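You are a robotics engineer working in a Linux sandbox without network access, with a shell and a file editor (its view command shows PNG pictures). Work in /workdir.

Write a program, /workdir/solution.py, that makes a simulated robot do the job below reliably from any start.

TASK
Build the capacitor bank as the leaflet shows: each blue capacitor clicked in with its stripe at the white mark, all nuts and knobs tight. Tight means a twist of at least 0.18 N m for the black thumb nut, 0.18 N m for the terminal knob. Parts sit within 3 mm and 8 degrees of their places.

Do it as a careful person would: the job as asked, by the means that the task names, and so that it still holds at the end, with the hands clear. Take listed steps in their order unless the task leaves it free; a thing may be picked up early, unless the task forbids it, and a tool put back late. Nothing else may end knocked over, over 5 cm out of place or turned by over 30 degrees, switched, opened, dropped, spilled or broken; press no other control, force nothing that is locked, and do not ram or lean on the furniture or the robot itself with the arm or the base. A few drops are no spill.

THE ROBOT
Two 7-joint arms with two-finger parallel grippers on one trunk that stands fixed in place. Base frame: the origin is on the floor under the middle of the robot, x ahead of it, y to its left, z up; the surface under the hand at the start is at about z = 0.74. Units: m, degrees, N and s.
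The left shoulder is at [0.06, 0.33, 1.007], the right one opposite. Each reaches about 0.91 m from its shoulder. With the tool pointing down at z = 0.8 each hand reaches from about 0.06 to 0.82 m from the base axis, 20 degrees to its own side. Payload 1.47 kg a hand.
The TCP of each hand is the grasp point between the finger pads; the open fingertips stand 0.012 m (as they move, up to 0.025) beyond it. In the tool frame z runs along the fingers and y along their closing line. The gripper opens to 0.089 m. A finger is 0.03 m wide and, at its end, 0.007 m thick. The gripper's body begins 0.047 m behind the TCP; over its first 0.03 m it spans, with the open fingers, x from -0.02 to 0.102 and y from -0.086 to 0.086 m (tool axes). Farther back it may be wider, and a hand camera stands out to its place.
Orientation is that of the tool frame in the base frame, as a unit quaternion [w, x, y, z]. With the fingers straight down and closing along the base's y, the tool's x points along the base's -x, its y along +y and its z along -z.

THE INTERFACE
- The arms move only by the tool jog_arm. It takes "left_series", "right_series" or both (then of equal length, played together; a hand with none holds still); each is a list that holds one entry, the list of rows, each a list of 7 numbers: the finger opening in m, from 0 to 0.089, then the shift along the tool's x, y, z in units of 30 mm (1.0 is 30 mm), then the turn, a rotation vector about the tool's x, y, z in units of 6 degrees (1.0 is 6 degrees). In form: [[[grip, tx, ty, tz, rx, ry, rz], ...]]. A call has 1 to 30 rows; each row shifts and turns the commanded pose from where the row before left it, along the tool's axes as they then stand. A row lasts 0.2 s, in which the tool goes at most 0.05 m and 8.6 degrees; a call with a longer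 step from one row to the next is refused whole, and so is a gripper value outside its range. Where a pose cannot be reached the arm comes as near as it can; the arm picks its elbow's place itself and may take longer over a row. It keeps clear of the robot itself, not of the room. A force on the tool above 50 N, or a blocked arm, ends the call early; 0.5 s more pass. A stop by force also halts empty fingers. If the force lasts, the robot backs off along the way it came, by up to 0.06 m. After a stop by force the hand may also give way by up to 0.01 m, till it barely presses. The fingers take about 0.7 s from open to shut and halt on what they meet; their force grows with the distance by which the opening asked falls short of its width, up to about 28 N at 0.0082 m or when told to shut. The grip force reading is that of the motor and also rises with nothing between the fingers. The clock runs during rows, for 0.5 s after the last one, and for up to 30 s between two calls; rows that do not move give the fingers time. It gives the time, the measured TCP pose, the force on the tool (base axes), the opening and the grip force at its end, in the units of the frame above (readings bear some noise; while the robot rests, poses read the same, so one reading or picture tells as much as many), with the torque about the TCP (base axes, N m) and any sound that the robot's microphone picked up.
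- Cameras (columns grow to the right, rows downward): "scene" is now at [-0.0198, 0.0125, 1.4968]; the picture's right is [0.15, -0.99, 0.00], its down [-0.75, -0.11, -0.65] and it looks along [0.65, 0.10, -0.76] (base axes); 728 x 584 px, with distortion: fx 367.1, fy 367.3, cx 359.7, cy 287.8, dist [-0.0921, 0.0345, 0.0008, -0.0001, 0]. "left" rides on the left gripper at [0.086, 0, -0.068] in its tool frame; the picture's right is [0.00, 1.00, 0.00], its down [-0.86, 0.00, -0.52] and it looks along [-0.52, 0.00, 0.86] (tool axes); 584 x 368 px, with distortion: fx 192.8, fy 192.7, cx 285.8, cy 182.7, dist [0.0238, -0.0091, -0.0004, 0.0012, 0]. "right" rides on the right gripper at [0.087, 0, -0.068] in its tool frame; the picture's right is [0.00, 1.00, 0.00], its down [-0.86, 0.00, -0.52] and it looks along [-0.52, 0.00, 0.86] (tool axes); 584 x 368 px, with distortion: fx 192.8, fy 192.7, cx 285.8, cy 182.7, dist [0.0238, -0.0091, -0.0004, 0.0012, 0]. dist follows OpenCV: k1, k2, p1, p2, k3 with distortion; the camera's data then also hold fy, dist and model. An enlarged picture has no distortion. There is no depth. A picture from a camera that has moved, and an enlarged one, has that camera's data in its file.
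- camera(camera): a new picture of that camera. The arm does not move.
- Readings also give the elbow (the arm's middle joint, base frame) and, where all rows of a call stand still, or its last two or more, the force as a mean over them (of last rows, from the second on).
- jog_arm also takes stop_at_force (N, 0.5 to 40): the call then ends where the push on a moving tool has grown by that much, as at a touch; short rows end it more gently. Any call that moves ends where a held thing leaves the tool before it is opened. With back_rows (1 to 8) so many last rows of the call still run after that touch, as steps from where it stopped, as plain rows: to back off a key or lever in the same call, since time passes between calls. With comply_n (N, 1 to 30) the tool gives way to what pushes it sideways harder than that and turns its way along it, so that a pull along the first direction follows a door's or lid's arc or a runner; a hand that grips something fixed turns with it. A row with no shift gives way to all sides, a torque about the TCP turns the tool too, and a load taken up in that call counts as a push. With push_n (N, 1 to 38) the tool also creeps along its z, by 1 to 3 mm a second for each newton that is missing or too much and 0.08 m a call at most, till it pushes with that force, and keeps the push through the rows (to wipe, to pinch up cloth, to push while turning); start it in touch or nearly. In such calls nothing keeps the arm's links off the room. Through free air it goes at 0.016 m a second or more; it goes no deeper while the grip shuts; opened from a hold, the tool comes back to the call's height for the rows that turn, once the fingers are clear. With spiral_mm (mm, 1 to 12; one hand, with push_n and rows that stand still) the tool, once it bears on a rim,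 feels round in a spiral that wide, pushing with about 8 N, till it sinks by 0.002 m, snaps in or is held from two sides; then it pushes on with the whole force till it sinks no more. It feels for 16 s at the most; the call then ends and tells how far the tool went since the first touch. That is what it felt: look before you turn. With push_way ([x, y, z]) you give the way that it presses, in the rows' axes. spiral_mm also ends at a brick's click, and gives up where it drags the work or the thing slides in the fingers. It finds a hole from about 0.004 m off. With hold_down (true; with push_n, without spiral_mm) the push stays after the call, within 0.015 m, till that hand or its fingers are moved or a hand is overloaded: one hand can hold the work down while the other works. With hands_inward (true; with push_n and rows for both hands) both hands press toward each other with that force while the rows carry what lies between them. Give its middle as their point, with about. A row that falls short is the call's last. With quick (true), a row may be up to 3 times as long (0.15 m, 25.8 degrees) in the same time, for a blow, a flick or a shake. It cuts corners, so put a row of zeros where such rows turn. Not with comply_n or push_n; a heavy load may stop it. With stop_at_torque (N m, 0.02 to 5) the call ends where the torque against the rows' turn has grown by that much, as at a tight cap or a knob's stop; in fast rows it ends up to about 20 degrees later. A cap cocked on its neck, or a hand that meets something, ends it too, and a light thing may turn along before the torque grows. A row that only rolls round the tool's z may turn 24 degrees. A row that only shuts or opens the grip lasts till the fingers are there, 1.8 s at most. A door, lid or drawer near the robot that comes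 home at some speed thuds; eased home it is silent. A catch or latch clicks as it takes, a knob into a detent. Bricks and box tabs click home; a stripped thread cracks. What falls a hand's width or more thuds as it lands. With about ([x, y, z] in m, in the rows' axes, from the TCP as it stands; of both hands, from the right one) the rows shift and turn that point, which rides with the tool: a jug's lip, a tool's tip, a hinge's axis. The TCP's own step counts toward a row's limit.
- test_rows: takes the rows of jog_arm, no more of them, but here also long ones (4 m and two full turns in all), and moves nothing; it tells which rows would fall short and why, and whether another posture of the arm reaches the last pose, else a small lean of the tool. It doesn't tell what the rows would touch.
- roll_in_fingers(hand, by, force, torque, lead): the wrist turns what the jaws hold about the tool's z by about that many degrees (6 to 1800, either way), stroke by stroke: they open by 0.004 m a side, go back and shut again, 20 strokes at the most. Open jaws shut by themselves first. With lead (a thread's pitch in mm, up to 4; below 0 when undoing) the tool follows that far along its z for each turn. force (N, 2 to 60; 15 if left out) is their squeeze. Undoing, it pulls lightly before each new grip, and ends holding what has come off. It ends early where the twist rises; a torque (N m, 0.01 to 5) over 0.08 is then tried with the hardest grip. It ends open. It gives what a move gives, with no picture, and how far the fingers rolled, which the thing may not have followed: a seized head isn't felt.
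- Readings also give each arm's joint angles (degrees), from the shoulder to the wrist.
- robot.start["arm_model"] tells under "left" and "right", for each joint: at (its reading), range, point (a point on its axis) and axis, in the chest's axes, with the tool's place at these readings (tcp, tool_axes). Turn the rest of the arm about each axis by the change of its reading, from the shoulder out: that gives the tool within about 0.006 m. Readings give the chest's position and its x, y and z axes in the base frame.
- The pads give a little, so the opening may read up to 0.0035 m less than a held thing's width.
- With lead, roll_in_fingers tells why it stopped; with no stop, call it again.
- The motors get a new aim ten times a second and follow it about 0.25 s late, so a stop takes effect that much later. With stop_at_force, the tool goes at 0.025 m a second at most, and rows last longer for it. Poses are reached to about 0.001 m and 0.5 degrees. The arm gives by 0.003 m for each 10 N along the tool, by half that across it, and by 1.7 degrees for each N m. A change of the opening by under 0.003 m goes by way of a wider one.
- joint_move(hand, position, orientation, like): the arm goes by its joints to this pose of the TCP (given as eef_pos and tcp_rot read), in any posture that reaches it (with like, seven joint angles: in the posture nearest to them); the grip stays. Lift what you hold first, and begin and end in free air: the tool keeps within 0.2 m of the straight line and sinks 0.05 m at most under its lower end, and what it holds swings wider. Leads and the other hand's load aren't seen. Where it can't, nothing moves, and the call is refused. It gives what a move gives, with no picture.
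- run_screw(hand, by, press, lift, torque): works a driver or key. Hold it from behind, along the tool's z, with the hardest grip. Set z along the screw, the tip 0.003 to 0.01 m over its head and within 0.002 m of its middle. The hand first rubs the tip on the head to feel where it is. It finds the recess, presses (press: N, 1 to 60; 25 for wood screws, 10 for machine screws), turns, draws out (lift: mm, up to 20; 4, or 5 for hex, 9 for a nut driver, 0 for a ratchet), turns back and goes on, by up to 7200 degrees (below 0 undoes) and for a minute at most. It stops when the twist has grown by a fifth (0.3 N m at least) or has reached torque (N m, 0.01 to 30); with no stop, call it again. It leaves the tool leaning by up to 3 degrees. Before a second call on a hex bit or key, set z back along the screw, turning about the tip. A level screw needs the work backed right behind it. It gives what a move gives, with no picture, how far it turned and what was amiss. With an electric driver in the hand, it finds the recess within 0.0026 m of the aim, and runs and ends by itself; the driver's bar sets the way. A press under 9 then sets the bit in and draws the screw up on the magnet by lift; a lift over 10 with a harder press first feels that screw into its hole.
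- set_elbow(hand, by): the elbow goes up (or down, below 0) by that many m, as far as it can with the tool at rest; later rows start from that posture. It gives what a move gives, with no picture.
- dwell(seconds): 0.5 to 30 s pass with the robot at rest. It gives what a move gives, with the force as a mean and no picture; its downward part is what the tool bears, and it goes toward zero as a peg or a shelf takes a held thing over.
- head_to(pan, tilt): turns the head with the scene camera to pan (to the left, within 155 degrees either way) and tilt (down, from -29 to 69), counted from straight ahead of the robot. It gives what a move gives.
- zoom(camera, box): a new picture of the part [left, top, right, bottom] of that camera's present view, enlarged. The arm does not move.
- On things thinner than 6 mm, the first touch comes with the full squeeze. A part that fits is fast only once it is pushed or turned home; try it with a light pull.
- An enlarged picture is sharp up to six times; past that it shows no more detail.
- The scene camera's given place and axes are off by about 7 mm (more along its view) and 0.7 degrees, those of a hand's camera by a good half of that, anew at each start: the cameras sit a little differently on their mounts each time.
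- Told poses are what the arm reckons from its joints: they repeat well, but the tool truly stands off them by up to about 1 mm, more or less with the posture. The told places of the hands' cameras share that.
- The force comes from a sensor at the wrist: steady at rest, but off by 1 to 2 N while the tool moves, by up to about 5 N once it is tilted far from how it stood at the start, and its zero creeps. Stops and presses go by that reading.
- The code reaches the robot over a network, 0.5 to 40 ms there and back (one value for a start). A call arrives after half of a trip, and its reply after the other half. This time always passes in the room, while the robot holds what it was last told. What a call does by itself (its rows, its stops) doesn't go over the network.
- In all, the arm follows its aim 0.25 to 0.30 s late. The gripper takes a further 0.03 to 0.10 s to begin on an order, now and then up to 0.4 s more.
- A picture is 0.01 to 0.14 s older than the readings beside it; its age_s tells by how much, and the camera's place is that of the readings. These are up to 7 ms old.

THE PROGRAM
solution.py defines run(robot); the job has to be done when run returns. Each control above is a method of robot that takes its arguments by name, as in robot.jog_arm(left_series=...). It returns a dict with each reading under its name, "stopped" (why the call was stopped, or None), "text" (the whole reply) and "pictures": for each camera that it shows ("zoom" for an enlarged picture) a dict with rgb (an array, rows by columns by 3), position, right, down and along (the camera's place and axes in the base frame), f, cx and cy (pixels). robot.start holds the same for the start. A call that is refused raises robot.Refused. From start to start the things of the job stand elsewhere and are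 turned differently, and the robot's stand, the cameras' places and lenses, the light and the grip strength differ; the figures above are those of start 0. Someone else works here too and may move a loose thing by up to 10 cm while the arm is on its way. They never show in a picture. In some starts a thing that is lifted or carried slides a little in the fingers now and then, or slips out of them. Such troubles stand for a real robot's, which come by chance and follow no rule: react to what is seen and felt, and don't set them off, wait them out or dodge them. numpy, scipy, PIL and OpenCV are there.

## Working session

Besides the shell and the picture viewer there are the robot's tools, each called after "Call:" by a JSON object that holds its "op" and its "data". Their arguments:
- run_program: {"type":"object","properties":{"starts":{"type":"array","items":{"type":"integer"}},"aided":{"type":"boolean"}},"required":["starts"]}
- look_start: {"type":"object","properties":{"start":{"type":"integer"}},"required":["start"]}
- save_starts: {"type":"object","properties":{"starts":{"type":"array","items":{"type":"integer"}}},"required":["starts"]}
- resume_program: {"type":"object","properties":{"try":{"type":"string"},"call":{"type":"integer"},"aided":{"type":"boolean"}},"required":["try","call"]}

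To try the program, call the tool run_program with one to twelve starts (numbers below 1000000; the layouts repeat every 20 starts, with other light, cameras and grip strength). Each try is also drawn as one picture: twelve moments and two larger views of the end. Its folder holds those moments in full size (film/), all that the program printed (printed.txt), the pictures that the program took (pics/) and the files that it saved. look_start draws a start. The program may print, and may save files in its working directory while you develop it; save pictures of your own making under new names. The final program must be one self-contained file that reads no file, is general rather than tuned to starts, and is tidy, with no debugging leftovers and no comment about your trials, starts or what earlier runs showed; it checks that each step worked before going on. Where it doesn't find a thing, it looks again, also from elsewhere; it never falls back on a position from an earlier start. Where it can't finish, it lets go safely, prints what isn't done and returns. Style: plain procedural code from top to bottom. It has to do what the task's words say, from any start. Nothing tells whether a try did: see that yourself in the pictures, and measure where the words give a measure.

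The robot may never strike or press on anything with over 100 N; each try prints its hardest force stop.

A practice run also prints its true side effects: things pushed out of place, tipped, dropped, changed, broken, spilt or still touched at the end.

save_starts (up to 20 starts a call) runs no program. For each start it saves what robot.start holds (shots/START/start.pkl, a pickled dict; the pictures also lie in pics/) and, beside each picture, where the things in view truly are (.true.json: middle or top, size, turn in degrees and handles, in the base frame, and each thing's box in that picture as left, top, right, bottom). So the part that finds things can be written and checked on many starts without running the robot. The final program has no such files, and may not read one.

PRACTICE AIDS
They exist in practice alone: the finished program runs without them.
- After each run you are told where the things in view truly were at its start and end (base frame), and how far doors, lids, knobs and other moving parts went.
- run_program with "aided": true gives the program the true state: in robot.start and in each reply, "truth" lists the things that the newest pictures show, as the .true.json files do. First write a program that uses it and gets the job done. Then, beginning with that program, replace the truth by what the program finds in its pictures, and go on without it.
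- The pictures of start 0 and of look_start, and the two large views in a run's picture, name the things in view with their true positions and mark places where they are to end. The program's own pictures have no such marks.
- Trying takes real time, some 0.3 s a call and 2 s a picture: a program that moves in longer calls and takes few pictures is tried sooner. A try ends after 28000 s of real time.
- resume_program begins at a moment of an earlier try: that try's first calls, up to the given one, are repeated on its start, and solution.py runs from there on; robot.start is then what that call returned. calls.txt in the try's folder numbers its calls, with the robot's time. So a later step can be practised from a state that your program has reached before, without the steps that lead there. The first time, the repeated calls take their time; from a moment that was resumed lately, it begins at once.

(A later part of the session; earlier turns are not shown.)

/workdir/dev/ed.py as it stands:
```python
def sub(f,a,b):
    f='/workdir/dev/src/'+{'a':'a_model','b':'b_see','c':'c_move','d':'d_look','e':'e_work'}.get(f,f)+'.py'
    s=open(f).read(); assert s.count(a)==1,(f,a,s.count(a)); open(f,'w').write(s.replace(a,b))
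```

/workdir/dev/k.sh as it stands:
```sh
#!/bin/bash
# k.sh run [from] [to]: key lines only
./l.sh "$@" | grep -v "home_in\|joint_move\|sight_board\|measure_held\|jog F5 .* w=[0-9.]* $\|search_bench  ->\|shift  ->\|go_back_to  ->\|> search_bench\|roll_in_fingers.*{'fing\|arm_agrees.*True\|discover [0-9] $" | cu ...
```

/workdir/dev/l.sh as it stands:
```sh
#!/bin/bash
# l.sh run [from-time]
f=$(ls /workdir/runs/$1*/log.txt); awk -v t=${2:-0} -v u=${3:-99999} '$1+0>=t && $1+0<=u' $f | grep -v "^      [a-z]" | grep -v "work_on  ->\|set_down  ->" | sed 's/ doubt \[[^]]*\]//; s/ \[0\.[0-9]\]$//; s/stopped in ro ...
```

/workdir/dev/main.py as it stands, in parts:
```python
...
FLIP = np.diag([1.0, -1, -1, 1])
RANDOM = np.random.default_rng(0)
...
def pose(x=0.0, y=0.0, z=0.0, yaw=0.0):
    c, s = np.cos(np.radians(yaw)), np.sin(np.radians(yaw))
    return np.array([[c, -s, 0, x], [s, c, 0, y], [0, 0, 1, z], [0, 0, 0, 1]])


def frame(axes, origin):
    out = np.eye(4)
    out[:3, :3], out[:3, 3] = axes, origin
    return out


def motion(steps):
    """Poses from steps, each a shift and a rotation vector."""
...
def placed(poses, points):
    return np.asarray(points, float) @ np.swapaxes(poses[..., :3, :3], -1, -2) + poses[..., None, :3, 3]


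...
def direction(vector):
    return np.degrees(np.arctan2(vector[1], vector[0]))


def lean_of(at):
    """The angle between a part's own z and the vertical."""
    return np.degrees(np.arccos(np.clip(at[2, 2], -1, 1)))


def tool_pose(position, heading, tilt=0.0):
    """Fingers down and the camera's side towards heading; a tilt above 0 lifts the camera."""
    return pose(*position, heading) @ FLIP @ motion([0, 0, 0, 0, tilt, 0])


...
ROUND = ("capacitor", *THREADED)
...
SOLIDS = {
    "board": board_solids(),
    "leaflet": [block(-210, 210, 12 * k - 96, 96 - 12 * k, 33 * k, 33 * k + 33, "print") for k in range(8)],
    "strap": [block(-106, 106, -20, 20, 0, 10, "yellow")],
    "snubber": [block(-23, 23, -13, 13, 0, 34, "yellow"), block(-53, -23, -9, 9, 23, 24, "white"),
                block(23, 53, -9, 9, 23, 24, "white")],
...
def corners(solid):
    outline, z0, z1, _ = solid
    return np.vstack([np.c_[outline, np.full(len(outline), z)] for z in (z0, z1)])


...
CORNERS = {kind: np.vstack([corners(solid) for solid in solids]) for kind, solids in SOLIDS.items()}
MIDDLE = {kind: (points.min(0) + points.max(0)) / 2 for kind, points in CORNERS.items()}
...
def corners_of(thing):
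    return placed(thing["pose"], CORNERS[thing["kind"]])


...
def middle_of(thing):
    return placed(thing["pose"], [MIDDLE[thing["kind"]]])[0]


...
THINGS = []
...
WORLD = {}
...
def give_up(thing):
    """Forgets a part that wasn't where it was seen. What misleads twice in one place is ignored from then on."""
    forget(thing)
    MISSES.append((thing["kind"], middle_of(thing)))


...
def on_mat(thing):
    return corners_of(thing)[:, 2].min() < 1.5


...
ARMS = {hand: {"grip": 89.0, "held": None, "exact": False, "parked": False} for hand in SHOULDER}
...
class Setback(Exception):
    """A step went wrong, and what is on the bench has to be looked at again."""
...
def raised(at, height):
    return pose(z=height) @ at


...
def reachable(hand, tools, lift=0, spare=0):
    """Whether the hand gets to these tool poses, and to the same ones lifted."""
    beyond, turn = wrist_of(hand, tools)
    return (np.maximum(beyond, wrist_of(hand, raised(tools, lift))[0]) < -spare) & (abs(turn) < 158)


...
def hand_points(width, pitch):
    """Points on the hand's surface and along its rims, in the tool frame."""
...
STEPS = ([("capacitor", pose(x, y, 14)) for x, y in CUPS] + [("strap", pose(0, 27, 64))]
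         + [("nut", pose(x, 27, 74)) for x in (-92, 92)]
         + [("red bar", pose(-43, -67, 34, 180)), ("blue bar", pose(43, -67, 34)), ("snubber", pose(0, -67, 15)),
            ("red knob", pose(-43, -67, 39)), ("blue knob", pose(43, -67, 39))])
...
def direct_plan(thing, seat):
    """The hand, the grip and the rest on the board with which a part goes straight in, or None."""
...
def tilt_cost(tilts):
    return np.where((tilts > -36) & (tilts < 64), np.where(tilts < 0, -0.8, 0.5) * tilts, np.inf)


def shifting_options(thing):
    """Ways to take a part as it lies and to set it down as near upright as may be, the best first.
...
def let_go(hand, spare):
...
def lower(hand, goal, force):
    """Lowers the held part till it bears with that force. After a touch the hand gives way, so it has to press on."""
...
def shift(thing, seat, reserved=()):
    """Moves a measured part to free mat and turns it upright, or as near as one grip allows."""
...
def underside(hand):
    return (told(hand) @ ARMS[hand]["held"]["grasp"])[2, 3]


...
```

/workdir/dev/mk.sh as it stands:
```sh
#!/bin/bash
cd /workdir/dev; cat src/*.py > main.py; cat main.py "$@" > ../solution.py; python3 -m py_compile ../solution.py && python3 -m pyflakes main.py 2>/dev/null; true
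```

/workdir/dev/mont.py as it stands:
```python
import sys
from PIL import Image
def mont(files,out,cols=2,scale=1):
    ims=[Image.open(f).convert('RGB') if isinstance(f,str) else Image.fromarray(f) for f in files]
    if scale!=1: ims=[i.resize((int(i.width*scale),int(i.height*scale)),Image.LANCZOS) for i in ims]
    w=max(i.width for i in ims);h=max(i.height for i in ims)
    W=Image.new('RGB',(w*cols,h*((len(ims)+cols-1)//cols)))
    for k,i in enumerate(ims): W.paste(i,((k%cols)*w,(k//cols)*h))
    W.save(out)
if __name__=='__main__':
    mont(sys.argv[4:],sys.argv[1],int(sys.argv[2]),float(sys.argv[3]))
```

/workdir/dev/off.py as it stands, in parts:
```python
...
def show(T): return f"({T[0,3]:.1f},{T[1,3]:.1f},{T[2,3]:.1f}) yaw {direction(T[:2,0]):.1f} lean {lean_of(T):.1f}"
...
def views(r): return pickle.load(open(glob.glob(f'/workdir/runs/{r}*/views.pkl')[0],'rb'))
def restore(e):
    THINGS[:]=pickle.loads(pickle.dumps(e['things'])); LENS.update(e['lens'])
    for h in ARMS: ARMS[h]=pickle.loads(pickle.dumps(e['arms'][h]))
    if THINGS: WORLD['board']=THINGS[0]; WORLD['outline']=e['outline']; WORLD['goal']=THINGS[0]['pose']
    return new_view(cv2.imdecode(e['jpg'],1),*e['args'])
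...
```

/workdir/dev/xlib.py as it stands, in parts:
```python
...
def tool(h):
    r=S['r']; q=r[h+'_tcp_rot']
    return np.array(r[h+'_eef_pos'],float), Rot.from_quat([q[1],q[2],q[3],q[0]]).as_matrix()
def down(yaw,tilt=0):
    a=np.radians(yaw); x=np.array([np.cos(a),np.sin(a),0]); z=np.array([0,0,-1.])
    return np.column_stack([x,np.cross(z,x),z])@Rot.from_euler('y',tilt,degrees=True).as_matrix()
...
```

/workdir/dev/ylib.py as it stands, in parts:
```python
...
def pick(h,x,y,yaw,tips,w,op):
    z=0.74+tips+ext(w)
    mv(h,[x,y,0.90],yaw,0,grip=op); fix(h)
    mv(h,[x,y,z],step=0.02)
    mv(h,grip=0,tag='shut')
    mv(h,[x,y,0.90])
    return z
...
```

Call:
{"op": "run_program", "data": {"starts": [1,3,4], "aided": true}}

```text
start 1: the program ran to its end; ended at 1239 s after 492 calls; force stops 0; side effects: none; picture: runs/028_start1/film.png
truly, at the start (base frame, m): link board middle [0.533, -0.055, 0.781], turned -96.0 degrees; hold-down strap middle [0.351, -0.132, 0.745], turned -94.0 degrees; sleeved bus bar middle [0.39, 0.205, 0.757], turned -166.0 degrees; sleeved bus bar middle [0.347, -0.358, 0.757], turned 115.0 degrees; snubber capacitor middle [0.505, -0.305, 0.757], turned -73.0 degrees; link capacitor middle [0.557, 0.109, 0.765], turned -71.0 degrees; link capacitor middle [0.582, 0.245, 0.765], turned 176.0 degrees; link capacitor middle [0.732, 0.344, 0.765], turned 60.0 degrees; link capacitor middle [0.364, 0.14, 0.765], turned -5.0 degrees; link capacitor middle [0.488, 0.186, 0.765], turned 137.0 degrees; link capacitor middle [0.415, 0.347, 0.765], turned 154.0 degrees; black thumb nut middle [0.613, -0.26, 0.748], turned -163.0 degrees; terminal knob middle [0.772, -0.317, 0.751], turned -161.0 degrees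; black thumb nut middle [0.669, -0.372, 0.748], turned 48.0 degrees; terminal knob middle [0.439, -0.345, 0.751], turned -69.0 degrees; leaflet middle [0.824, -0.033, 0.873], turned -92.0 degrees
truly, at the end (base frame, m): link board middle [0.536, -0.054, 0.781], turned -97.0 degrees; hold-down strap middle [0.562, -0.058, 0.809], turned -97.0 degrees; sleeved bus bar middle [0.478, 0.026, 0.791], turned 83.0 degrees; sleeved bus bar middle [0.46, -0.118, 0.791], turned -97.0 degrees; snubber capacitor middle [0.468, -0.045, 0.772], turned -97.0 degrees; link capacitor middle [0.586, -0.113, 0.779], turned -97.0 degrees; link capacitor middle [0.531, -0.054, 0.779], turned -97.0 degrees; link capacitor middle [0.599, -0.01, 0.779], turned -97.0 degrees; link capacitor middle [0.525, -0.105, 0.779], turned -96.0 degrees; link capacitor middle [0.593, -0.062, 0.779], turned -97.0 degrees; link capacitor middle [0.538, -0.002, 0.779], turned -97.0 degrees; black thumb nut middle [0.573, 0.034, 0.822], turned -170.0 degrees; terminal knob middle [0.474, -0.003, 0.791], turned -121.0 degrees; black thumb nut middle [0.55, -0.149, 0.822], turned 51.0 degrees; terminal knob middle [0.463, -0.089, 0.791], turned -58.0 degrees
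Setback: the red bar slipped out
The capacitor bank is built.
sim 1238.6 pics 124

start 3: the program ran to its end; ended at 1078 s after 602 calls; force stops 0; side effects: none; picture: runs/028_start3/film.png
truly, at the start (base frame, m): link board middle [0.661, -0.002, 0.781], turned -88.0 degrees; hold-down strap middle [0.521, 0.017, 0.745], turned -88.0 degrees; sleeved bus bar middle [0.453, -0.032, 0.757], turned -80.0 degrees; sleeved bus bar middle [0.504, -0.225, 0.757], turned 146.0 degrees; snubber capacitor middle [0.698, -0.258, 0.757], turned 25.0 degrees; link capacitor middle [0.675, 0.181, 0.765], turned 171.0 degrees; link capacitor middle [0.751, 0.299, 0.765], turned -88.0 degrees; link capacitor middle [0.791, 0.389, 0.765], turned -88.0 degrees; link capacitor middle [0.535, 0.165, 0.765], turned 168.0 degrees; link capacitor middle [0.661, 0.312, 0.765], turned -172.0 degrees; link capacitor middle [0.688, 0.478, 0.765], turned -87.0 degrees; black thumb nut middle [0.624, -0.193, 0.748], turned -87.0 degrees; terminal knob middle [0.7, -0.387, 0.751], turned 77.0 degrees; black thumb nut middle [0.708, -0.168, 0.748], turned 32.0 degrees; terminal knob middle [0.69, -0.455, 0.751], turned -40.0 degrees
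truly, at the end (base frame, m): link board middle [0.593, -0.029, 0.781], turned -88.0 degrees; hold-down strap middle [0.619, -0.029, 0.809], turned -88.0 degrees; sleeved bus bar middle [0.453, -0.032, 0.757], turned -80.0 degrees; sleeved bus bar middle [0.504, -0.225, 0.757], turned 146.0 degrees; snubber capacitor middle [0.698, -0.258, 0.757], turned 25.0 degrees; link capacitor middle [0.652, -0.079, 0.779], turned -89.0 degrees; link capacitor middle [0.65, -0.027, 0.779], turned -88.0 degrees; link capacitor middle [0.648, 0.025, 0.779], turned -88.0 degrees; link capacitor middle [0.59, -0.081, 0.779], turned -88.0 degrees; link capacitor middle [0.588, -0.029, 0.779], turned -88.0 degrees; link capacitor middle [0.586, 0.022, 0.779], turned -88.0 degrees; black thumb nut middle [0.615, 0.064, 0.822], turned -50.0 degrees; terminal knob middle [0.7, -0.387, 0.751], turned 77.0 degrees; black thumb nut middle [0.576, 0.525, 0.753], turned 111.0 degrees; terminal knob middle [0.69, -0.455, 0.751], turned -40.0 degrees
Setback: the strap slipped out
Setback: the capacitor slipped out
Setback: the capacitor slipped out
Setback: the nut slipped out
Setback: no grip frees the nut
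Setback: no grip frees the nut
Setback: the fingers did not get the nut
Setback: the nut slipped out
given up
sim 1077.8 pics 145

start 4: the program ran to its end; ended at 1412 s after 558 calls; force stops 0; side effects: none; picture: runs/028_start4/film.png
truly, at the start (base frame, m): link board middle [0.631, 0.005, 0.781], turned -85.0 degrees; hold-down strap middle [0.463, 0.132, 0.745], turned 92.0 degrees; sleeved bus bar middle [0.635, 0.484, 0.757], turned -84.0 degrees; sleeved bus bar middle [0.714, -0.246, 0.757], turned -91.0 degrees; snubber capacitor middle [0.573, -0.246, 0.757], turned -73.0 degrees; link capacitor middle [0.696, 0.211, 0.765], turned 92.0 degrees; link capacitor middle [0.769, 0.251, 0.765], turned -159.0 degrees; link capacitor middle [0.844, 0.264, 0.765], turned -99.0 degrees; link capacitor middle [0.549, 0.196, 0.765], turned -99.0 degrees; link capacitor middle [0.709, 0.269, 0.765], turned -176.0 degrees; link capacitor middle [0.564, 0.319, 0.765], turned -67.0 degrees; black thumb nut middle [0.674, -0.165, 0.748], turned 77.0 degrees; terminal knob middle [0.608, -0.374, 0.751], turned 63.0 degrees; black thumb nut middle [0.714, -0.338, 0.748], turned 177.0 degrees; terminal knob middle [0.691, -0.389, 0.751], turned -65.0 degrees
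truly, at the end (base frame, m): link board middle [0.6, 0.044, 0.781], turned -85.0 degrees; hold-down strap middle [0.626, 0.046, 0.809], turned 95.0 degrees; sleeved bus bar middle [0.526, 0.11, 0.791], turned 95.0 degrees; sleeved bus bar middle [0.538, -0.034, 0.791], turned -85.0 degrees; snubber capacitor middle [0.532, 0.038, 0.772], turned -85.0 degrees; link capacitor middle [0.661, -0.003, 0.779], turned -85.0 degrees; link capacitor middle [0.657, 0.048, 0.779], turned -85.0 degrees; link capacitor middle [0.653, 0.1, 0.779], turned -86.0 degrees; link capacitor middle [0.6, -0.009, 0.779], turned -86.0 degrees; link capacitor middle [0.595, 0.043, 0.779], turned -85.0 degrees; link capacitor middle [0.591, 0.095, 0.779], turned -85.0 degrees; black thumb nut middle [0.618, 0.138, 0.822], turned 60.0 degrees; terminal knob middle [0.529, 0.081, 0.791], turned 75.0 degrees; black thumb nut middle [0.634, -0.046, 0.822], turned 162.0 degrees; terminal knob middle [0.536, -0.005, 0.791], turned -57.0 degrees
Setback: the capacitor slipped out
Setback: the capacitor slipped out
Setback: the strap slipped out
Setback: the blue bar slipped out
Setback: the snubber slipped out
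Setback: the snubber slipped out
The capacitor bank is built.
sim 1412.5 pics 139
```

```bash
cd /workdir/dev; grep -n "INJECTED\|SETBACK" ../runs/028_start3/log.txt | cut -c1-150; ./k.sh 028_start3 780 | cut -c1-190
```

```text
48:  106.3 # 12 INJECTED DROP strap at (549.4,250.2,98.4|-60.1,179.7) over board False
49:  106.3 # 12 SETBACK the strap slipped out
116:  233.9 # 31 INJECTED DROP capacitor at (666.3,241.4,57.7|23.0,179.7) over board False
117:  233.9 # 31 SETBACK the capacitor slipped out
156:  302.6 # 46 INJECTED DROP capacitor at (686.2,439.2,58.9|-87.4,179.7) over board False
157:  302.6 # 46 SETBACK the capacitor slipped out
232:  440.9 # 70 INJECTED DROP nut at (652.6,-0.9,122.6|11.3,179.8) over board True
233:  440.9 # 70 SETBACK the nut slipped out
247:  458.7 # 76 SETBACK no grip frees the nut
254:  479.6 # 80 SETBACK no grip frees the nut
395:  913.6 #122 SETBACK the fingers did not get the nut
459: 1040.4 #140 INJECTED DROP nut at (577.6,525.8,52.3|18.3,171.9) over board False
460: 1040.4 #140 SETBACK the nut slipped out
  781.9 #105 take left nut(582.9,494.3,13.5|-74.4,91.9) (-10.8,-10.2,19|43.4,90) 26 16 -> None w=25.2
  781.9 #105 > set_down left (600,500,27.9|20,180)
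  785.4 #105    jog F3 at (600.3,499.8,28.3|20.1,179.9) F=[-0.1, -0.4, 0.4] w=25.2 touch
  787.5 #105    jog_arm {'push_n': 3} at (600.5,499.9,28.3|20.1,179.9) F=[-0.4, -0.6, 2.7] w=25.2 
  790.5 #105 > work_on nut (92,27,74|0,0)
  803.8 #109 measure_anyhow left nut(581.9,493.4,14.2|110.8,94.4) view -> True colour 0.78
  803.8 #109 inspect left nut(581.9,493.4,14.2|110.8,94.4) None -> True  TRUTH d=[-0.5, -0.3, 0.6] dyaw=1.8 tilt=90 share 0.24
  803.8 #109 > shift nut(581.9,493.4,14.2|110.8,94.4) (92,27,74|0,0)
  812.0 #109 take left nut(581.9,493.4,14.2|110.8,94.4) (-10.2,10.8,10|-46.7,90) 26 16 -> None w=25.2
  812.0 #109 > set_down left (600,500,27.9|20,180)
  816.0 #109    jog F3 at (599.7,500.6,29|19.9,179.9) F=[-0.1, -0.5, 0.8] w=25.2 
  818.1 #109    jog_arm {'push_n': 3} at (599.8,500.6,28.9|19.9,179.9) F=[-0.5, -0.4, 2.8] w=25.2 
  825.5 #110 survey  -> None
  825.5 #110 > work_on nut (92,27,74|0,0)
  841.2 #114 measure_anyhow left nut(591.9,498.2,14.3|106.3,95.4) view -> True colour 0.75
  841.2 #114 inspect left nut(591.9,498.2,14.3|106.3,95.4) None -> True  TRUTH d=[-0.6, -0.1, 0.5] dyaw=-2.7 tilt=90 share 0.71
  841.2 #114 > shift nut(591.9,498.2,14.3|106.3,95.4) (92,27,74|0,0)
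  848.4 #114 take left nut(591.9,498.2,14.3|106.3,95.4) (8.9,14.3,16|-121.8,90) 26 16 -> None w=25.2
  848.4 #114 > set_down left (600,500,29.9|20,180)
  852.4 #114    jog F3 at (600.3,500.5,31.2|20.1,179.7) F=[0.3, -0.6, 0.1] w=25.2 touch
  854.5 #114    jog_arm {'push_n': 3} at (600.5,500.5,31.1|20.1,179.8) F=[-0.4, -0.8, 2.3] w=25.2 
  857.2 #114 > work_on nut (92,27,74|0,0)
  871.2 #118 measure_anyhow left nut(586.4,495.8,13.7|105.3,92.4) view -> True colour 0.79
  871.2 #118 inspect left nut(586.4,495.8,13.7|105.3,92.4) None -> True  TRUTH d=[-1, 0.3, 0.3] dyaw=-4.7 tilt=90 share 0.25
  871.2 #118 > shift nut(586.4,495.8,13.7|105.3,92.4) (92,27,74|0,0)
  880.4 #118 take left nut(586.4,495.8,13.7|105.3,92.4) (10.6,10.4,1|-135.6,90) 26 16 -> None w=25.2
  880.4 #118 > set_down left (575,500,27.9|20,180)
  884.1 #118    jog F3 at (574.9,499.9,28.3|19.9,179.7) F=[0.6, -0.3, 0.2] w=25.2 
  886.3 #118    jog_arm {'push_n': 3} at (575,499.9,28.3|19.9,179.8) F=[-1.3, -0.9, 4.3] w=25.2 
  889.5 #118 > work_on nut (92,27,74|0,0)
  903.2 #122 measure_anyhow left nut(575.2,500.5,14.1|103.5,94.2) view -> True colour 0.75
  903.2 #122 inspect left nut(575.2,500.5,14.1|103.5,94.2) None -> True  TRUTH d=[-1.2, -0.1, 0.5] dyaw=-7.5 tilt=90 share 0.31
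  903.2 #122 > shift nut(575.2,500.5,14.1|103.5,94.2) (92,27,74|0,0)
  913.6 #122 SETBACK the fingers did not get the nut
  915.9 #123 discover 1 nut(527.1,522.4,0|134.5,0) TRUTH d=[0.1, 0.4, -5.0] dyaw=79.5 tilt=90
  915.9 #123 > work_on nut (92,27,74|0,0)
  929.2 #127 measure_anyhow left nut(519.1,526.6,14.4|-116.8,95.8) view -> True colour 0.80
  929.2 #127 inspect left nut(519.1,526.6,14.4|-116.8,95.8) None -> True  TRUTH d=[-1.3, 0.1, 0.6] dyaw=-171.8 tilt=90 share 0.00
  929.2 #127 > shift nut(519.1,526.6,14.4|-116.8,95.8) (92,27,74|0,0)
  936.0 #127 take left nut(519.1,526.6,14.4|-116.8,95.8) (11.8,-9,19|142.7,90) 26 16 -> None w=25.2
  936.0 #127 > set_down left (550,525,27.9|20,180)
  940.3 #127    jog F3 at (550,525,27.9|19.9,179.9) F=[0.2, -0.3, -0.4] w=25.2 
  942.5 #127    jog_arm {'push_n': 3} at (549.9,525,27.1|19.9,179.7) F=[2.3, -0.4, 2.0] w=25.2 
  945.4 #127 > work_on nut (92,27,74|0,0)
  958.3 #131 measure_anyhow left nut(533.7,519.5,14.1|107.2,94) view -> True colour 0.81
  958.3 #131 inspect left nut(533.7,519.5,14.1|107.2,94) None -> True  TRUTH d=[-0.7, -0.3, 0.5] dyaw=-2.8 tilt=90 share 0.00
  958.3 #131 > shift nut(533.7,519.5,14.1|107.2,94) (92,27,74|0,0)
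  967.3 #131 take left nut(533.7,519.5,14.1|107.2,94) (-5,14,1|-70.2,90) 26 16 -> None w=25.2
  967.3 #131 > set_down left (550,525,27.9|20,180)
  971.4 #131    jog F3 at (549.7,524.7,28.7|20,179.7) F=[0.1, -1.1, 0.2] w=25.2 touch
  973.5 #131    jog_arm {'push_n': 3} at (550,524.8,28.6|20,179.8) F=[-1.2, -1.4, 4.4] w=25.2 
  983.0 #132 survey  -> None
  983.0 #132 > work_on nut (92,27,74|0,0)
  999.8 #136 measure_anyhow left nut(551,526.2,14.7|-69.2,96.5) view -> True colour 0.74
  999.8 #136 inspect left nut(551,526.2,14.7|-69.2,96.5) None -> True  TRUTH d=[-1.4, -0.4, 0.8] dyaw=-178.2 tilt=90 share 0.71
  999.8 #136 > shift nut(551,526.2,14.7|-69.2,96.5) (92,27,74|0,0)
 1006.8 #136 take left nut(551,526.2,14.7|-69.2,96.5) (6.2,-13.5,13|114.7,90) 26 16 -> None w=25.2
 1006.8 #136 > set_down left (575,525,27.9|20,180)
 1010.8 #136    jog F3 at (575.2,525.2,29.2|20,179.8) F=[0.2, -1, 0.2] w=25.2 touch
 1013.0 #136    jog_arm {'push_n': 3} at (575.5,525.2,29.1|20,179.8) F=[-0.2, -1.1, 2.4] w=25.2 
 1015.7 #136 > work_on nut (92,27,74|0,0)
 1029.4 #140 measure_anyhow left nut(565,522.2,14.1|-83,94) view -> True colour 0.76
 1029.4 #140 inspect left nut(565,522.2,14.1|-83,94) None -> True  TRUTH d=[-1.3, -0.5, 0.5] dyaw=166.0 tilt=90 share 0.33
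 1029.4 #140 > shift nut(565,522.2,14.1|-83,94) (92,27,74|0,0)
 1038.7 #140 take left nut(565,522.2,14.1|-83,94) (-16.9,-6.6,15.9|-158.7,80) 26 16 -> None w=25.2
 1038.7 #140 > set_down left (575,525,31.2|20,170)
 1040.4 #140 INJECTED DROP nut at (577.6,525.8,52.3|18.3,171.9) over board False
 1040.4 #140 SETBACK the nut slipped out
 1043.5 #141 discover 1 nut(571,524.9,0|-163.5,0) TRUTH d=[-1, 0.9, -5.0] dyaw=88.5 tilt=90
 1043.5 #141 > work_on nut (92,27,74|0,0)
 1059.8 #145 measure_anyhow left nut(563.5,521.6,14.4|-69.7,95.3) view -> True colour 0.77
 1059.8 #145 inspect left nut(563.5,521.6,14.4|-69.7,95.3) None -> True  TRUTH d=[-0.8, -0.2, 0.7] dyaw=-177.7 tilt=90 share 0.20
 1059.8 #145 > shift nut(563.5,521.6,14.4|-69.7,95.3) (92,27,74|0,0)
 1068.6 #145 take left nut(563.5,521.6,14.4|-69.7,95.3) (11.6,-12.6,10|-47.5,80) 26 16 -> None w=25.2
 1068.6 #145 > set_down left (575,525,30.1|20,170)
 1071.9 #145    jog F3 at (575.3,525.2,30.3|20,169.9) F=[0.4, -0.7, -0.2] w=25.2 
 1074.1 #145    jog_arm {'push_n': 3} at (575.6,525.2,30.2|20,169.8) F=[-0.8, -1, 3.9] w=25.2 
 1077.8 #145 END
```

```bash
cd /workdir/dev; ./k.sh 028_start3 436 780 | cut -c1-170 | grep -v "work_on\|jog\|measure_any" | head -50; cat > t_.py <<'EOF'
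from off import *
V=views('028_start3'); i=109; v=restore(V[i-1]); 
t={'kind':'nut','pose':pose(581.9,493.4,13,20)@motion([0,0,0,0,90,0])}
THINGS[:]=[x for x in THINGS if not(x['kind']=='nut' and 'seat' not in x)]+[t]
a=shifting_options(t); print(len(a))
for k,o in enumerate(a[:3000]):
    hand,w,g,tilt,h=o; pick=t['pose']@g; pt=np.degrees(np.arctan2(pick[2,0],-pick[2,2])); end=tool_pose((0,0,h),0,tilt)@inv(g)
    if k<10 or k%300==0: print(k,hand,show(pick),round(pt),round(tilt),round(h,1),show(end))
EOF
python3 t_.py
```

```text
  438.8 # 70 take right nut(708.5,-167.4,0|-34.2,0) (0,0,26.9|20,180) 26 14 -> None w=25.2
  440.9 # 70 INJECTED DROP nut at (652.6,-0.9,122.6|11.3,179.8) over board True
  440.9 # 70 SETBACK the nut slipped out
  447.3 # 72 discover 2 nut(634.1,-8.2,42.9|-38.4,78.2) TRUTH d=[17.7, 186.7, 36.5] dyaw=48.6 tilt=0
  458.7 # 76 inspect right nut(644.9,-17.9,47.8|-169.4,93.1) None -> True  TRUTH d=[19.8, 183, 39.4] dyaw=-82.4 tilt=0 share 0.64
  458.7 # 76 > shift nut(644.9,-17.9,47.8|-169.4,93.1) (-92,27,74|0,0)
  458.7 # 76 SETBACK no grip frees the nut
  479.6 # 80 inspect right nut(639.8,-0.6,46|-40,77.2) None -> True  TRUTH d=[19.9, 185.8, 39.8] dyaw=47.0 tilt=0 share 0.73
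  479.6 # 80 > shift nut(639.8,-0.6,46|-40,77.2) (-92,27,74|0,0)
  479.6 # 80 SETBACK no grip frees the nut
  498.0 # 84 inspect right nut(640.3,0.4,46|28.3,79.4) None -> False  TRUTH d=[20, 186.4, 39.5] dyaw=115.3 tilt=0 share 0.77
  506.6 # 85 discover 1 nut(609.6,497.1,12.2|97.7,83) TRUTH d=[2.5, 4.5, 0.2] dyaw=-4.3 tilt=90
  506.6 # 85 survey  -> None {} [1.1]
  513.0 # 87 inspect right nut(624.6,-192,0|114.3,0) -55.18 -> True  TRUTH d=[0.6, 1, 0.0] dyaw=-158.7 tilt=0 share 0.76
  518.0 # 87 take right nut(624.6,-192,0|114.3,0) (0,0,26.9|-160,180) 26 14 -> None w=25.6
  526.0 # 89 put_in right (-92,27,79.8|-90,0) -> None under 79.9
  588.4 # 90 measure_seated right nut(616.5,63.5,74|-177.9,0) -> [0.52, -0.52, 3.24, 0.06, 0.23, 0.0] best 0.84
  650.2 # 91 measure_seated right nut(616.5,63.5,74|-177.9,0) -> [1.25, -0.89, 0.71, 0.07, 0.29, -0.0] best 0.84
  689.4 # 93 measure_seated right nut(615.3,64.6,74|-177.8,0) -> [-0.4, -0.04, 1.07, -0.16, -0.02, -0.0] best 0.78
  713.2 # 97 inspect left nut(606,490.7,15|99.7,98.1) None -> True  TRUTH d=[-1.2, 0.2, 0.9] dyaw=-2.3 tilt=90 share 0.49
  713.2 # 97 > shift nut(606,490.7,15|99.7,98.1) (92,27,74|0,0)
  719.8 # 97 take left nut(606,490.7,15|99.7,98.1) (2.2,16,16.3|82.2,80) 26 16 -> None w=25.2
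  719.8 # 97 > set_down left (625,500,29.2|20,170)
  742.2 #101 inspect left nut(611.7,496.4,16|-84.4,91.4) None -> True  TRUTH d=[-0.6, 0.5, 2.8] dyaw=164.6 tilt=90 share 0.29
  742.2 #101 > shift nut(611.7,496.4,16|-84.4,91.4) (92,27,74|0,0)
  751.5 #101 take left nut(611.7,496.4,16|-84.4,91.4) (-14.7,-2.1,19|8.1,90) 26 16 -> None w=25.2
  751.5 #101 > set_down left (600,500,27.9|20,180)
  773.3 #105 inspect left nut(582.9,494.3,13.5|-74.4,91.9) None -> True  TRUTH d=[-0.5, -0.3, 0.3] dyaw=174.6 tilt=90 share 0.32
  773.3 #105 > shift nut(582.9,494.3,13.5|-74.4,91.9) (92,27,74|0,0)
436
0 left (599.8,499.9,27.9) yaw 20.0 lean 180.0 0 0 27.9 (-19.0,0.0,13.0) yaw 90.0 lean 90.0
1 left (596.9,498.9,27.9) yaw 20.0 lean 180.0 0 0 27.9 (-16.0,0.0,13.0) yaw 90.0 lean 90.0
2 left (594.1,497.8,27.9) yaw 20.0 lean 180.0 0 0 27.9 (-13.0,0.0,13.0) yaw 90.0 lean 90.0
3 left (591.3,496.8,27.9) yaw 20.0 lean 180.0 0 0 27.9 (-10.0,-0.0,13.0) yaw 90.0 lean 90.0
4 left (588.5,495.8,27.9) yaw 20.0 lean 180.0 0 0 27.9 (-7.0,0.0,13.0) yaw 90.0 lean 90.0
5 left (585.7,494.8,27.9) yaw 20.0 lean 180.0 0 0 27.9 (-4.0,0.0,13.0) yaw 90.0 lean 90.0
6 left (582.8,493.7,27.9) yaw 20.0 lean 180.0 0 0 27.9 (-1.0,0.0,13.0) yaw 90.0 lean 90.0
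7 left (599.8,499.9,29.9) yaw 20.0 lean 180.0 0 0 29.9 (-19.0,-0.0,13.0) yaw 90.0 lean 90.0
8 left (596.9,498.9,29.9) yaw 20.0 lean 180.0 0 0 29.9 (-16.0,-0.0,13.0) yaw 90.0 lean 90.0
9 left (594.1,497.8,29.9) yaw 20.0 lean 180.0 0 0 29.9 (-13.0,-0.0,13.0) yaw 90.0 lean 90.0
300 left (580.2,492.8,30.2) yaw 20.0 lean 120.0 60 60 30.2 (1.8,0.0,13.0) yaw 115.9 lean 90.0
```

```bash
cd /workdir/dev; cat > e_.py <<'EOF'
from ed import sub
sub('e', '''        for up, rank in rests.items():
            if up[axis] or (up[2] < 0 and "bar" in kind):
                continue
            ups = np.array(up) @ grips[:, :3, :3]
''', '''        for (side, rank), lean in itertools.product(rests.items(), (0, 15, -15)):
            if side[axis] or (side[2] < 0 and "bar" in kind):
                continue
            up = Rotation.from_rotvec(lean * np.eye(3)[axis], degrees=True).apply(side)
            ups = up @ grips[:, :3, :3]
''')
sub('e', 'total = costs + rank + tilt_cost(tilts) +', 'total = costs + rank + 2 * abs(lean) + tilt_cost(tilts) +')
sub('e', ''' + 4 * np.maximum(9 - depth, 0)
''', ''' + 4 * np.maximum(9 - depth, 0) + 0.5 * abs(on[..., 0].mean(1))
''')
sub('e', '''    thing = let_go(hand, 16)
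    thing["pose"] = raised(thing["pose"], -corners_of(thing)[:, 2].min())
''', '''    thing = let_go(hand, 16)
    thing["pose"] = settled(thing["pose"])
    thing["pose"] = raised(thing["pose"], -corners_of(thing)[:, 2].min())
''')
sub('e', '''def free_places(''', '''def settled(at):
    """A part that is set down nearly upright rocks onto its underside."""
    return pose(*at[:2, 3], 0, direction(at[:2, 0])) if lean_of(at) < 20 else at


def free_places(''')
sub('e', 'if lean_of(parts[0]) > 10:', 'if lean_of(parts[0]) > 20:')
sub('e', 'direct_plan(dict(held, pose=place @ held["grasp"]), seat))', 'direct_plan(dict(held, pose=settled(place @ held["grasp"])), seat))')
sub('e', '''    raise Setback(f"no grip frees the {thing['kind']}")''', '''    give_up(thing)
    raise Setback(f"no grip frees the {thing['kind']}")''')
EOF
PYTHONPATH=. python3 e_.py; cat > t12.py <<'EOF'
from off import *
V=views('028_start3'); i=109; v=restore(V[i-1]); THINGS[:]=THINGS[:2]
poses={'side':(0,90),'side2':(0,-90),'down':(180,0),'roll':(90,0),'lean56':(0,56)}
for kind in ('nut','red knob','capacitor','red bar','snubber','strap'):
  for name,(a,b) in poses.items():
    if kind in ROUND and name=='roll' or (name=='lean56' and 'knob' not in kind): continue
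    at=pose(480,400,13,20)@motion([0,0,0,a,b,0]); t={'kind':kind,'pose':at}; t['pose']=raised(at,-corners_of(t)[:,2].min())
    t0=time.time(); a=shifting_options(t); s=''
    for o in a[:1]:
        hand,w,g,tilt,h=o; pick=t['pose']@g; pt=np.degrees(np.arctan2(pick[2,0],-pick[2,2])); end=tool_pose((0,0,h),0,tilt)@inv(g)
        s+=f" {hand} w{w} z{pick[2,3]:.0f} tilt {pt:.0f}->{tilt:.0f} h{h:.0f} end lean {lean_of(end):.0f} mid {placed(inv(g),[MIDDLE[kind]])[0].round(0)}"
    print(kind,name,len(a),f"{time.time()-t0:.1f}s",s)
EOF
python3 t12.py
```

```text
nut side 1387 0.1s  left w26 z31 tilt -20->55 h28 end lean 15 mid [-8. -0. 22.]
nut side2 1483 0.0s  left w26 z29 tilt 60->-15 h30 end lean 15 mid [-5.  0. 23.]
nut down 2717 0.1s  left w26 z27 tilt 60->-15 h31 end lean 105 mid [-10.   0.  20.]
red knob side 1384 0.1s  left w26 z30 tilt -20->55 h30 end lean 15 mid [-7. -0. 20.]
red knob side2 1535 0.0s  left w26 z27 tilt 60->-15 h31 end lean 15 mid [-4.  0. 20.]
red knob down 5228 0.1s  left w26 z27 tilt 60->-15 h30 end lean 105 mid [-9.  0. 17.]
red knob lean56 2247 0.1s  left w26 z33 tilt -6->50 h30 end lean 0 mid [-6.  0. 21.]
capacitor side 5904 0.2s  left w35 z30 tilt -30->60 h31 end lean 0 mid [ 1.  0. 14.]
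capacitor side2 6675 0.1s  left w35 z28 tilt 60->-30 h30 end lean 0 mid [-7.  0.  9.]
capacitor down 91557 0.8s  left w35 z32 tilt -30->60 h28 end lean 90 mid [-5. -0. 11.]
red bar side 1142 0.2s  left w4 z59 tilt -20->55 h31 end lean 90 mid [  1. -15.  19.]
red bar side2 906 0.0s  left w21 z71 tilt 50->-25 h31 end lean 15 mid [-26.  -0.  16.]
red bar down 0 0.1s 
red bar roll 1750 0.0s  left w4.5 z30 tilt -30->60 h35 end lean 0 mid [-6. 38. 26.]
snubber side 1782 0.3s  left w26 z59 tilt -30->60 h28 end lean 0 mid [-6. -0. 11.]
snubber side2 1956 0.1s  left w26 z64 tilt 60->-30 h31 end lean 0 mid [-3.  0. 17.]
snubber down 8599 0.2s  left w46 z44 tilt -30->60 h28 end lean 90 mid [ 1.  0. 30.]
snubber roll 3914 0.0s  left w46 z39 tilt 60->-15 h28 end lean 15 mid [-22.   0.  14.]
strap side 44 0.1s  left w40 z113 tilt 60->-15 h46 end lean 165 mid [-0. -0. 14.]
strap side2 44 0.0s  left w40 z113 tilt 60->-15 h46 end lean 15 mid [ 0. -0. 14.]
strap down 17 0.0s  left w40 z25 tilt 0->15 h51 end lean 165 mid [ 0.  0. 20.]
strap roll 0 0.0s 
```

```bash
cd /workdir/dev; cat > t12.py <<'EOF'
from off import *
from scipy.spatial import ConvexHull
V=views('028_start3'); i=109; v=restore(V[i-1]); THINGS[:]=THINGS[:2]; base=list(THINGS)
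def com(kind):
    m=[];c=[]
    for s in SOLIDS[kind]:
        w=cv2.contourArea(s[0].astype(np.float32))*(s[2]-s[1])*(6 if s[3] in('brass','copper') and 'bar' not in kind else 1); m.append(w); c.append(corners(s).mean(0))
    return np.average(c,0,m)
def settle_down(kind,d):
    P=CORNERS[kind]-com(kind); H=ConvexHull(P); N=H.equations[:,:3]
    f=lambda d:(P@d).max()
    rng=np.random.default_rng(0)
    for s in [0.02]*300+[0.002]*100:
        e=d+rng.normal(size=(30,3))*s; e/=norm(e,axis=1)[:,None]; h=(e@P.T).max(1)
        if h.min()<f(d): d=e[h.argmin()]
    return N[(N@d).argmax()]
def rest(kind,at):
    d=-at[2,:3]; n=settle_down(kind,d); R=Rotation.align_vectors([d],[n])[0].as_matrix()
    o=at.copy(); o[:3,:3]=at[:3,:3]@R; return raised(o,-placed(o,CORNERS[kind])[:,2].min())
rng=np.random.default_rng(1)
for kind in sys.argv[1:]:
  seen={}
  for _ in range(60):
    at=rest(kind,frame(Rotation.random(random_state=rng).as_matrix(),(520,380,0))); key=round(lean_of(at)/4) if kind in ROUND else tuple((at[2,:3]*4).round())
    seen.setdefault(key,[]).append(at)
  for key,ats in seen.items():
   for at in ats[:2]:
    s=f"{kind} n={len(ats)} up={at[2,:3].round(2)}:"
    for k in range(5):
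        if lean_of(at)<8 or kind=='strap' and lean_of(at)>172: s+=' OK'; break
        t={'kind':kind,'pose':at}; THINGS[:]=base+[t]; got={}
        M.arm_agrees=lambda *a:True; M.take=lambda h,t,g,w,sp:got.update(g=g,w=w,pick=t['pose']@g); M.set_down=lambda h,p:got.update(p=p)
        try: M.shift(t,next(s for k_,s in STEPS if k_==kind))
        except Setback as e: s+=' FAIL'; break
        tl=lambda p:np.degrees(np.arctan2(p[2,0],-p[2,2]))
        at=rest(kind,got['p']@inv(got['g'])); s+=f" w{got['w']:.0f} {tl(got['pick']):.0f}>{tl(got['p']):.0f} {at[2,:3].round(1)}"
    print(s,flush=True)
EOF
timeout 550 python3 t12.py nut "red knob" "red bar" snubber strap capacitor
```

```text
nut n=24 up=[-0.  0.  1.]: OK
nut n=24 up=[ 0. -0.  1.]: OK
nut n=22 up=[-0.98  0.2  -0.  ]: w26 60>-15 [0. 0. 1.] OK
nut n=22 up=[-0.56  0.83 -0.  ]: w26 -20>55 [ 0. -0.  1.] OK
nut n=13 up=[ 0. -0. -1.]: w26 60>-15 [-0.6 -0.8  0. ] w26 60>-15 [0. 0. 1.] OK
nut n=13 up=[-0. -0. -1.]: w26 60>-15 [1.  0.2 0. ] w26 60>-15 [-0.  0.  1.] OK
nut n=1 up=[ 0.56 -0.83 -0.  ]: w26 60>-15 [-0. -0.  1.] OK
red knob n=6 up=[-0. -0.  1.]: OK
red knob n=6 up=[-0.  0.  1.]: OK
red knob n=26 up=[-0.7   0.46  0.55]: w26 57>0 [0. 0. 1.] OK
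red knob n=26 up=[ 0.82 -0.16  0.55]: w26 -7>50 [0. 0. 1.] OK
red knob n=2 up=[ 0.83 -0.56 -0.  ]: w26 -20>55 [-0.  0.  1.] OK
red knob n=2 up=[-0.2   0.98 -0.  ]: w26 60>-15 [-0. -0.  1.] OK
red knob n=20 up=[-0.2  -0.98 -0.  ]: w26 -20>55 [0. 0. 1.] OK
red knob n=20 up=[-0.83  0.56  0.  ]: w26 60>-15 [ 0. -0.  1.] OK
red knob n=6 up=[ 0.  0. -1.]: w26 60>-15 [ 1.  -0.2  0. ] w26 60>-15 [-0.  0.  1.] OK
red knob n=6 up=[ 0. -0. -1.]: w26 60>-15 [ 0.2  1.  -0. ] w26 60>-15 [-0. -0.  1.] OK
red bar n=15 up=[ 0. -0.  1.]: OK
red bar n=15 up=[0. 0. 1.]: OK
red bar n=19 up=[0. 1. 0.]: w4 -30>60 [-0. -0.  1.] OK
red bar n=19 up=[0. 1. 0.]: w4 -30>60 [-0. -0.  1.] OK
red bar n=10 up=[ 0.36 -0.   -0.93]: w22 0>0 [ 0.4 -0.  -0.9] w22 -0>0 [ 0.4 -0.  -0.9] w22 -0>0 [ 0.4  0.  -0.9] w22 -0>0 [ 0.4  0.  -0.9] w22 -0>0 [ 0.4  0.  -0.9]
red bar n=10 up=[ 0.36  0.   -0.93]: w21 0>0 [ 0.4 -0.  -0.9] w21 0>0 [ 0.4 -0.  -0.9] w21 -0>0 [ 0.4 -0.  -0.9] w21 -0>0 [ 0.4 -0.  -0.9] w21 0>0 [ 0.4 -0.  -0.9]
red bar n=13 up=[-0. -1. -0.]: w4 -30>60 [0. 0. 1.] OK
red bar n=13 up=[ 0. -1. -0.]: w4 -30>60 [0. 0. 1.] OK
red bar n=3 up=[-1.  0.  0.]: w4 -20>55 [ 0. -1.  0.] w4 -30>60 [0. 0. 1.] OK
red bar n=3 up=[-1. -0. -0.]: w4 -20>55 [ 0. -1.  0.] w4 -30>60 [0. 0. 1.] OK
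snubber n=14 up=[-0.  0. -1.]: w46 -30>60 [-0.  1.  0.] w46 -30>45 [ 0. -0.  1.] OK
snubber n=14 up=[-0.  0. -1.]: w46 -30>60 [ 0. -1.  0.] w46 -30>45 [0. 0. 1.] OK
snubber n=17 up=[ 0.  1. -0.]: w46 -30>45 [ 0. -0.  1.] OK
snubber n=17 up=[-0.  1.  0.]: w46 60>-15 [ 0. -0.  1.] OK
snubber n=16 up=[0. 0. 1.]: OK
snubber n=16 up=[-0.  0.  1.]: OK
snubber n=13 up=[-0. -1. -0.]: w46 60>-15 [-0.  0.  1.] OK
snubber n=13 up=[ 0. -1. -0.]: w46 60>-15 [-0.  0.  1.] OK
strap n=25 up=[ 0.  0. -1.]: OK
strap n=25 up=[-0.  0. -1.]: OK
strap n=27 up=[-0. -0.  1.]: OK
strap n=27 up=[0. 0. 1.]: OK
strap n=6 up=[ 0. -1.  0.]: w10 -0>0 [-0. -1.  0.] w10 0>0 [ 0. -1.  0.] w10 0>0 [-0. -1.  0.] w10 0>0 [-0. -1.  0.] w10 0>0 [ 0. -1.  0.]
strap n=6 up=[-0. -1.  0.]: w11 -0>0 [ 0. -1.  0.] w11 -0>0 [-0. -1.  0.] w11 0>0 [ 0. -1.  0.] w11 0>0 [ 0. -1.  0.] w11 0>0 [ 0. -1.  0.]
strap n=2 up=[-0.  1. -0.]: w10 -0>0 [0. 1. 0.] w10 0>0 [-0.  1.  0.] w10 0>0 [0. 1. 0.] w10 0>0 [0. 1. 0.] w10 0>0 [0. 1. 0.]
strap n=2 up=[ 0.  1. -0.]: w12 -0>0 [-0.  1.  0.] w12 0>0 [0. 1. 0.] w12 -0>0 [-0.  1.  0.] w12 0>0 [0. 1. 0.] w12 0>0 [0. 1. 0.]
capacitor n=42 up=[-0.83  0.56 -0.  ]: w35 -30>60 [-0.  0.  1.] OK
capacitor n=42 up=[0.83 0.56 0.  ]: w35 -30>60 [0. 0. 1.] OK
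capacitor n=10 up=[-0.98 -0.2  -0.  ]: w35 60>-30 [-0. -0.  1.] OK
capacitor n=10 up=[-0.98  0.2  -0.  ]: w35 -30>60 [-0.  0.  1.] OK
capacitor n=3 up=[ 0. -0. -1.]: w35 60>-30 [-0.7  0.7  0. ] w35 60>-30 [0. 0. 1.] OK
capacitor n=3 up=[-0. -0. -1.]: w35 -30>60 [-0.6 -0.8 -0. ] w35 -30>60 [0. 0. 1.] OK
capacitor n=5 up=[0. 0. 1.]: OK
capacitor n=5 up=[-0.  0.  1.]: OK
```

```bash
cd /workdir/dev; cat > e_.py <<'EOF'
from ed import sub
sub('e', "Each is the hand, the width, the grip in the part's frame, and the tool's tilt and height at setting down.", "Each is the hand, the width, the grip in the part's frame, and the tool's height, tilt and roll at setting down.")
sub('e', 'spin @ grips[k], tilts[k], heights[k]) for', 'spin @ grips[k], heights[k], tilts[k], 0) for')
sub('e', '''    """Ways to take a part by any two opposite sides and to set it down as it hangs, the best first."""
    kind, options = thing["kind"], []
''', '''    """Ways to take a part by any two opposite sides and to set it down as it hangs, the best first.

    One that already lies free on the mat is set down aslant, to tip it onto another side.
    """
    kind, options = thing["kind"], []
    roll = 42 * (lean_of(thing["pose"]) > 20 and on_mat(thing))
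''')
sub('e', '''            lowest = min(corners_of(thing)[:, 2].min(), placed(pick, hand_points(round(widths[k]), 12))[:, 2].min() - 2)
            cost = 100 * skew[k] + 1.5 * norm(one[k] + other[k]) + 0.5 * abs(tilt) + 4 * max(beyond[k, bearings[0][k]].min() + 8, 0)
            options += [(cost + 40 * ARMS[hand]["parked"] + RANDOM.random() * WORLD["whim"], hand, widths[k],
                         inv(thing["pose"]) @ pick, tilt, pick[2, 3] - lowest) for hand in ARMS if reachable(hand, pick, 70)]
''', '''            grip = inv(thing["pose"]) @ pick
            bearing_height = -(placed(inv(grip), CORNERS[kind]) @ up).min()
            fall = max(2 - (hand_points(round(widths[k]) + 16, 12) @ up).min() - bearing_height, 0)
            cost = (100 * skew[k] + 1.5 * norm(one[k] + other[k]) + 0.5 * abs(tilt) + 3 * fall
                    + 4 * max(beyond[k, bearings[0][k]].min() + 8, 0))
            options += [(cost + 40 * ARMS[hand]["parked"] + RANDOM.random() * WORLD["whim"], hand, widths[k], grip,
                         bearing_height + fall, tilt, roll) for hand in ARMS if reachable(hand, pick, 70)]
''')
sub('e', '''        tool = tool_pose(middle_of(thing), heading, tilt)
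''', '''        tool, up = tool_pose(middle_of(thing), heading, tilt), tool_pose((0, 0, 0), 0, tilt, roll)[2, :3]
''')
sub('a', '''def tool_pose(position, heading, tilt=0.0):''', '''def tool_pose(position, heading, tilt=0.0, roll=0.0):''')
sub('a', '''@ FLIP @ motion([0, 0, 0, 0, tilt, 0])''', '''@ FLIP @ motion([0, 0, 0, roll, tilt, 0])''')
sub('e', '''def free_places(hand, held, tilt, height, start, seat, reserved):
    """Tool poses that set the held part down on free mat, from where it is best taken on."""''',
'''def free_places(hand, held, stance, start, seat, reserved):
    """Tool poses, as high and as tilted as the stance, that set the held part down on free mat, from where it is best taken on."""''')
sub('e', 'np.array([tool_pose((0, 0, height), heading, tilt) for heading in range(0, 360, 20)])', 'np.array([pose(yaw=heading) @ stance for heading in range(0, 360, 20)])')
sub('e', 'abs(turns) * abs(tilt) / 40', 'abs(turns) * (180 - lean_of(stance)) / 40')
sub('e', '''    tilt = np.degrees(np.arctan2(tool[2, 0], -tool[2, 2]))
    height = -placed(tool_pose((0, 0, 0), 0, tilt) @ held["grasp"], CORNERS[held["kind"]])[:, 2].min()
    for place in itertools.islice(free_places(hand, held, tilt, height, tool, None, []), 10):
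''', '''    down = raised(tool, -placed(tool @ held["grasp"], CORNERS[held["kind"]])[:, 2].min())
    for place in itertools.islice(free_places(hand, held, pose(*-tool[:2, 3]) @ down, tool, None, []), 10):
''')
sub('e', 'lower(hand, raised(tool, height - tool[2, 3]), 3)', 'lower(hand, down, 3)')
sub('e', 'for hand, width, grip, tilt, height in options(planner):', 'for hand, width, grip, height, *leans in options(planner):')
sub('e', '''            places = list(itertools.islice(free_places(hand, held, tilt, height, pick, seat, list(reserved)), 40))
''', '''            stance = tool_pose((0, 0, height), 0, *leans)
            places = list(itertools.islice(free_places(hand, held, stance, pick, seat, list(reserved)), 40))
''')
EOF
PYTHONPATH=. python3 e_.py; timeout 550 python3 t12.py "red bar" strap | grep -v ": OK"
```

```text
red bar n=13 up=[0. 1. 0.]: w4 -30>60 [-0. -0.  1.] OK
red bar n=13 up=[0. 1. 0.]: w4 -30>60 [-0. -0.  1.] OK
red bar n=14 up=[ 0. -1. -0.]: w4 -30>60 [0. 0. 1.] OK
red bar n=14 up=[ 0. -1.  0.]: w4 -30>60 [0. 0. 1.] OK
red bar n=12 up=[ 0.36  0.   -0.93]: w22 0>0 [-0. -1.  0.] w4 -30>60 [0. 0. 1.] OK
red bar n=12 up=[ 0.36  0.   -0.93]: w22 -0>0 [-0.  1.  0.] w4 -30>60 [-0. -0.  1.] OK
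red bar n=2 up=[-1.  0.  0.]: w4 -20>55 [0. 1. 0.] w4 -30>60 [-0. -0.  1.] OK
red bar n=2 up=[-1. -0. -0.]: w4 -20>55 [ 0. -1.  0.] w4 -30>60 [0. 0. 1.] OK
strap n=4 up=[ 0.  1. -0.]: w11 -0>0 [ 0.  0. -1.] OK
strap n=4 up=[0. 1. 0.]: w11 20>24 [-0. -0.  1.] OK
strap n=3 up=[ 0. -1. -0.]: w12 -0>0 [ 0. -0.  1.] OK
strap n=3 up=[-0. -1.  0.]: w10 0>0 [ 0. -0. -1.] OK
strap n=1 up=[1. 0. 0.]: w40 60>-15 [-0. -0.  1.] OK
```

```bash
cd /workdir/dev; ./mk.sh harness.py inject.py
```

```text
(no output)
```

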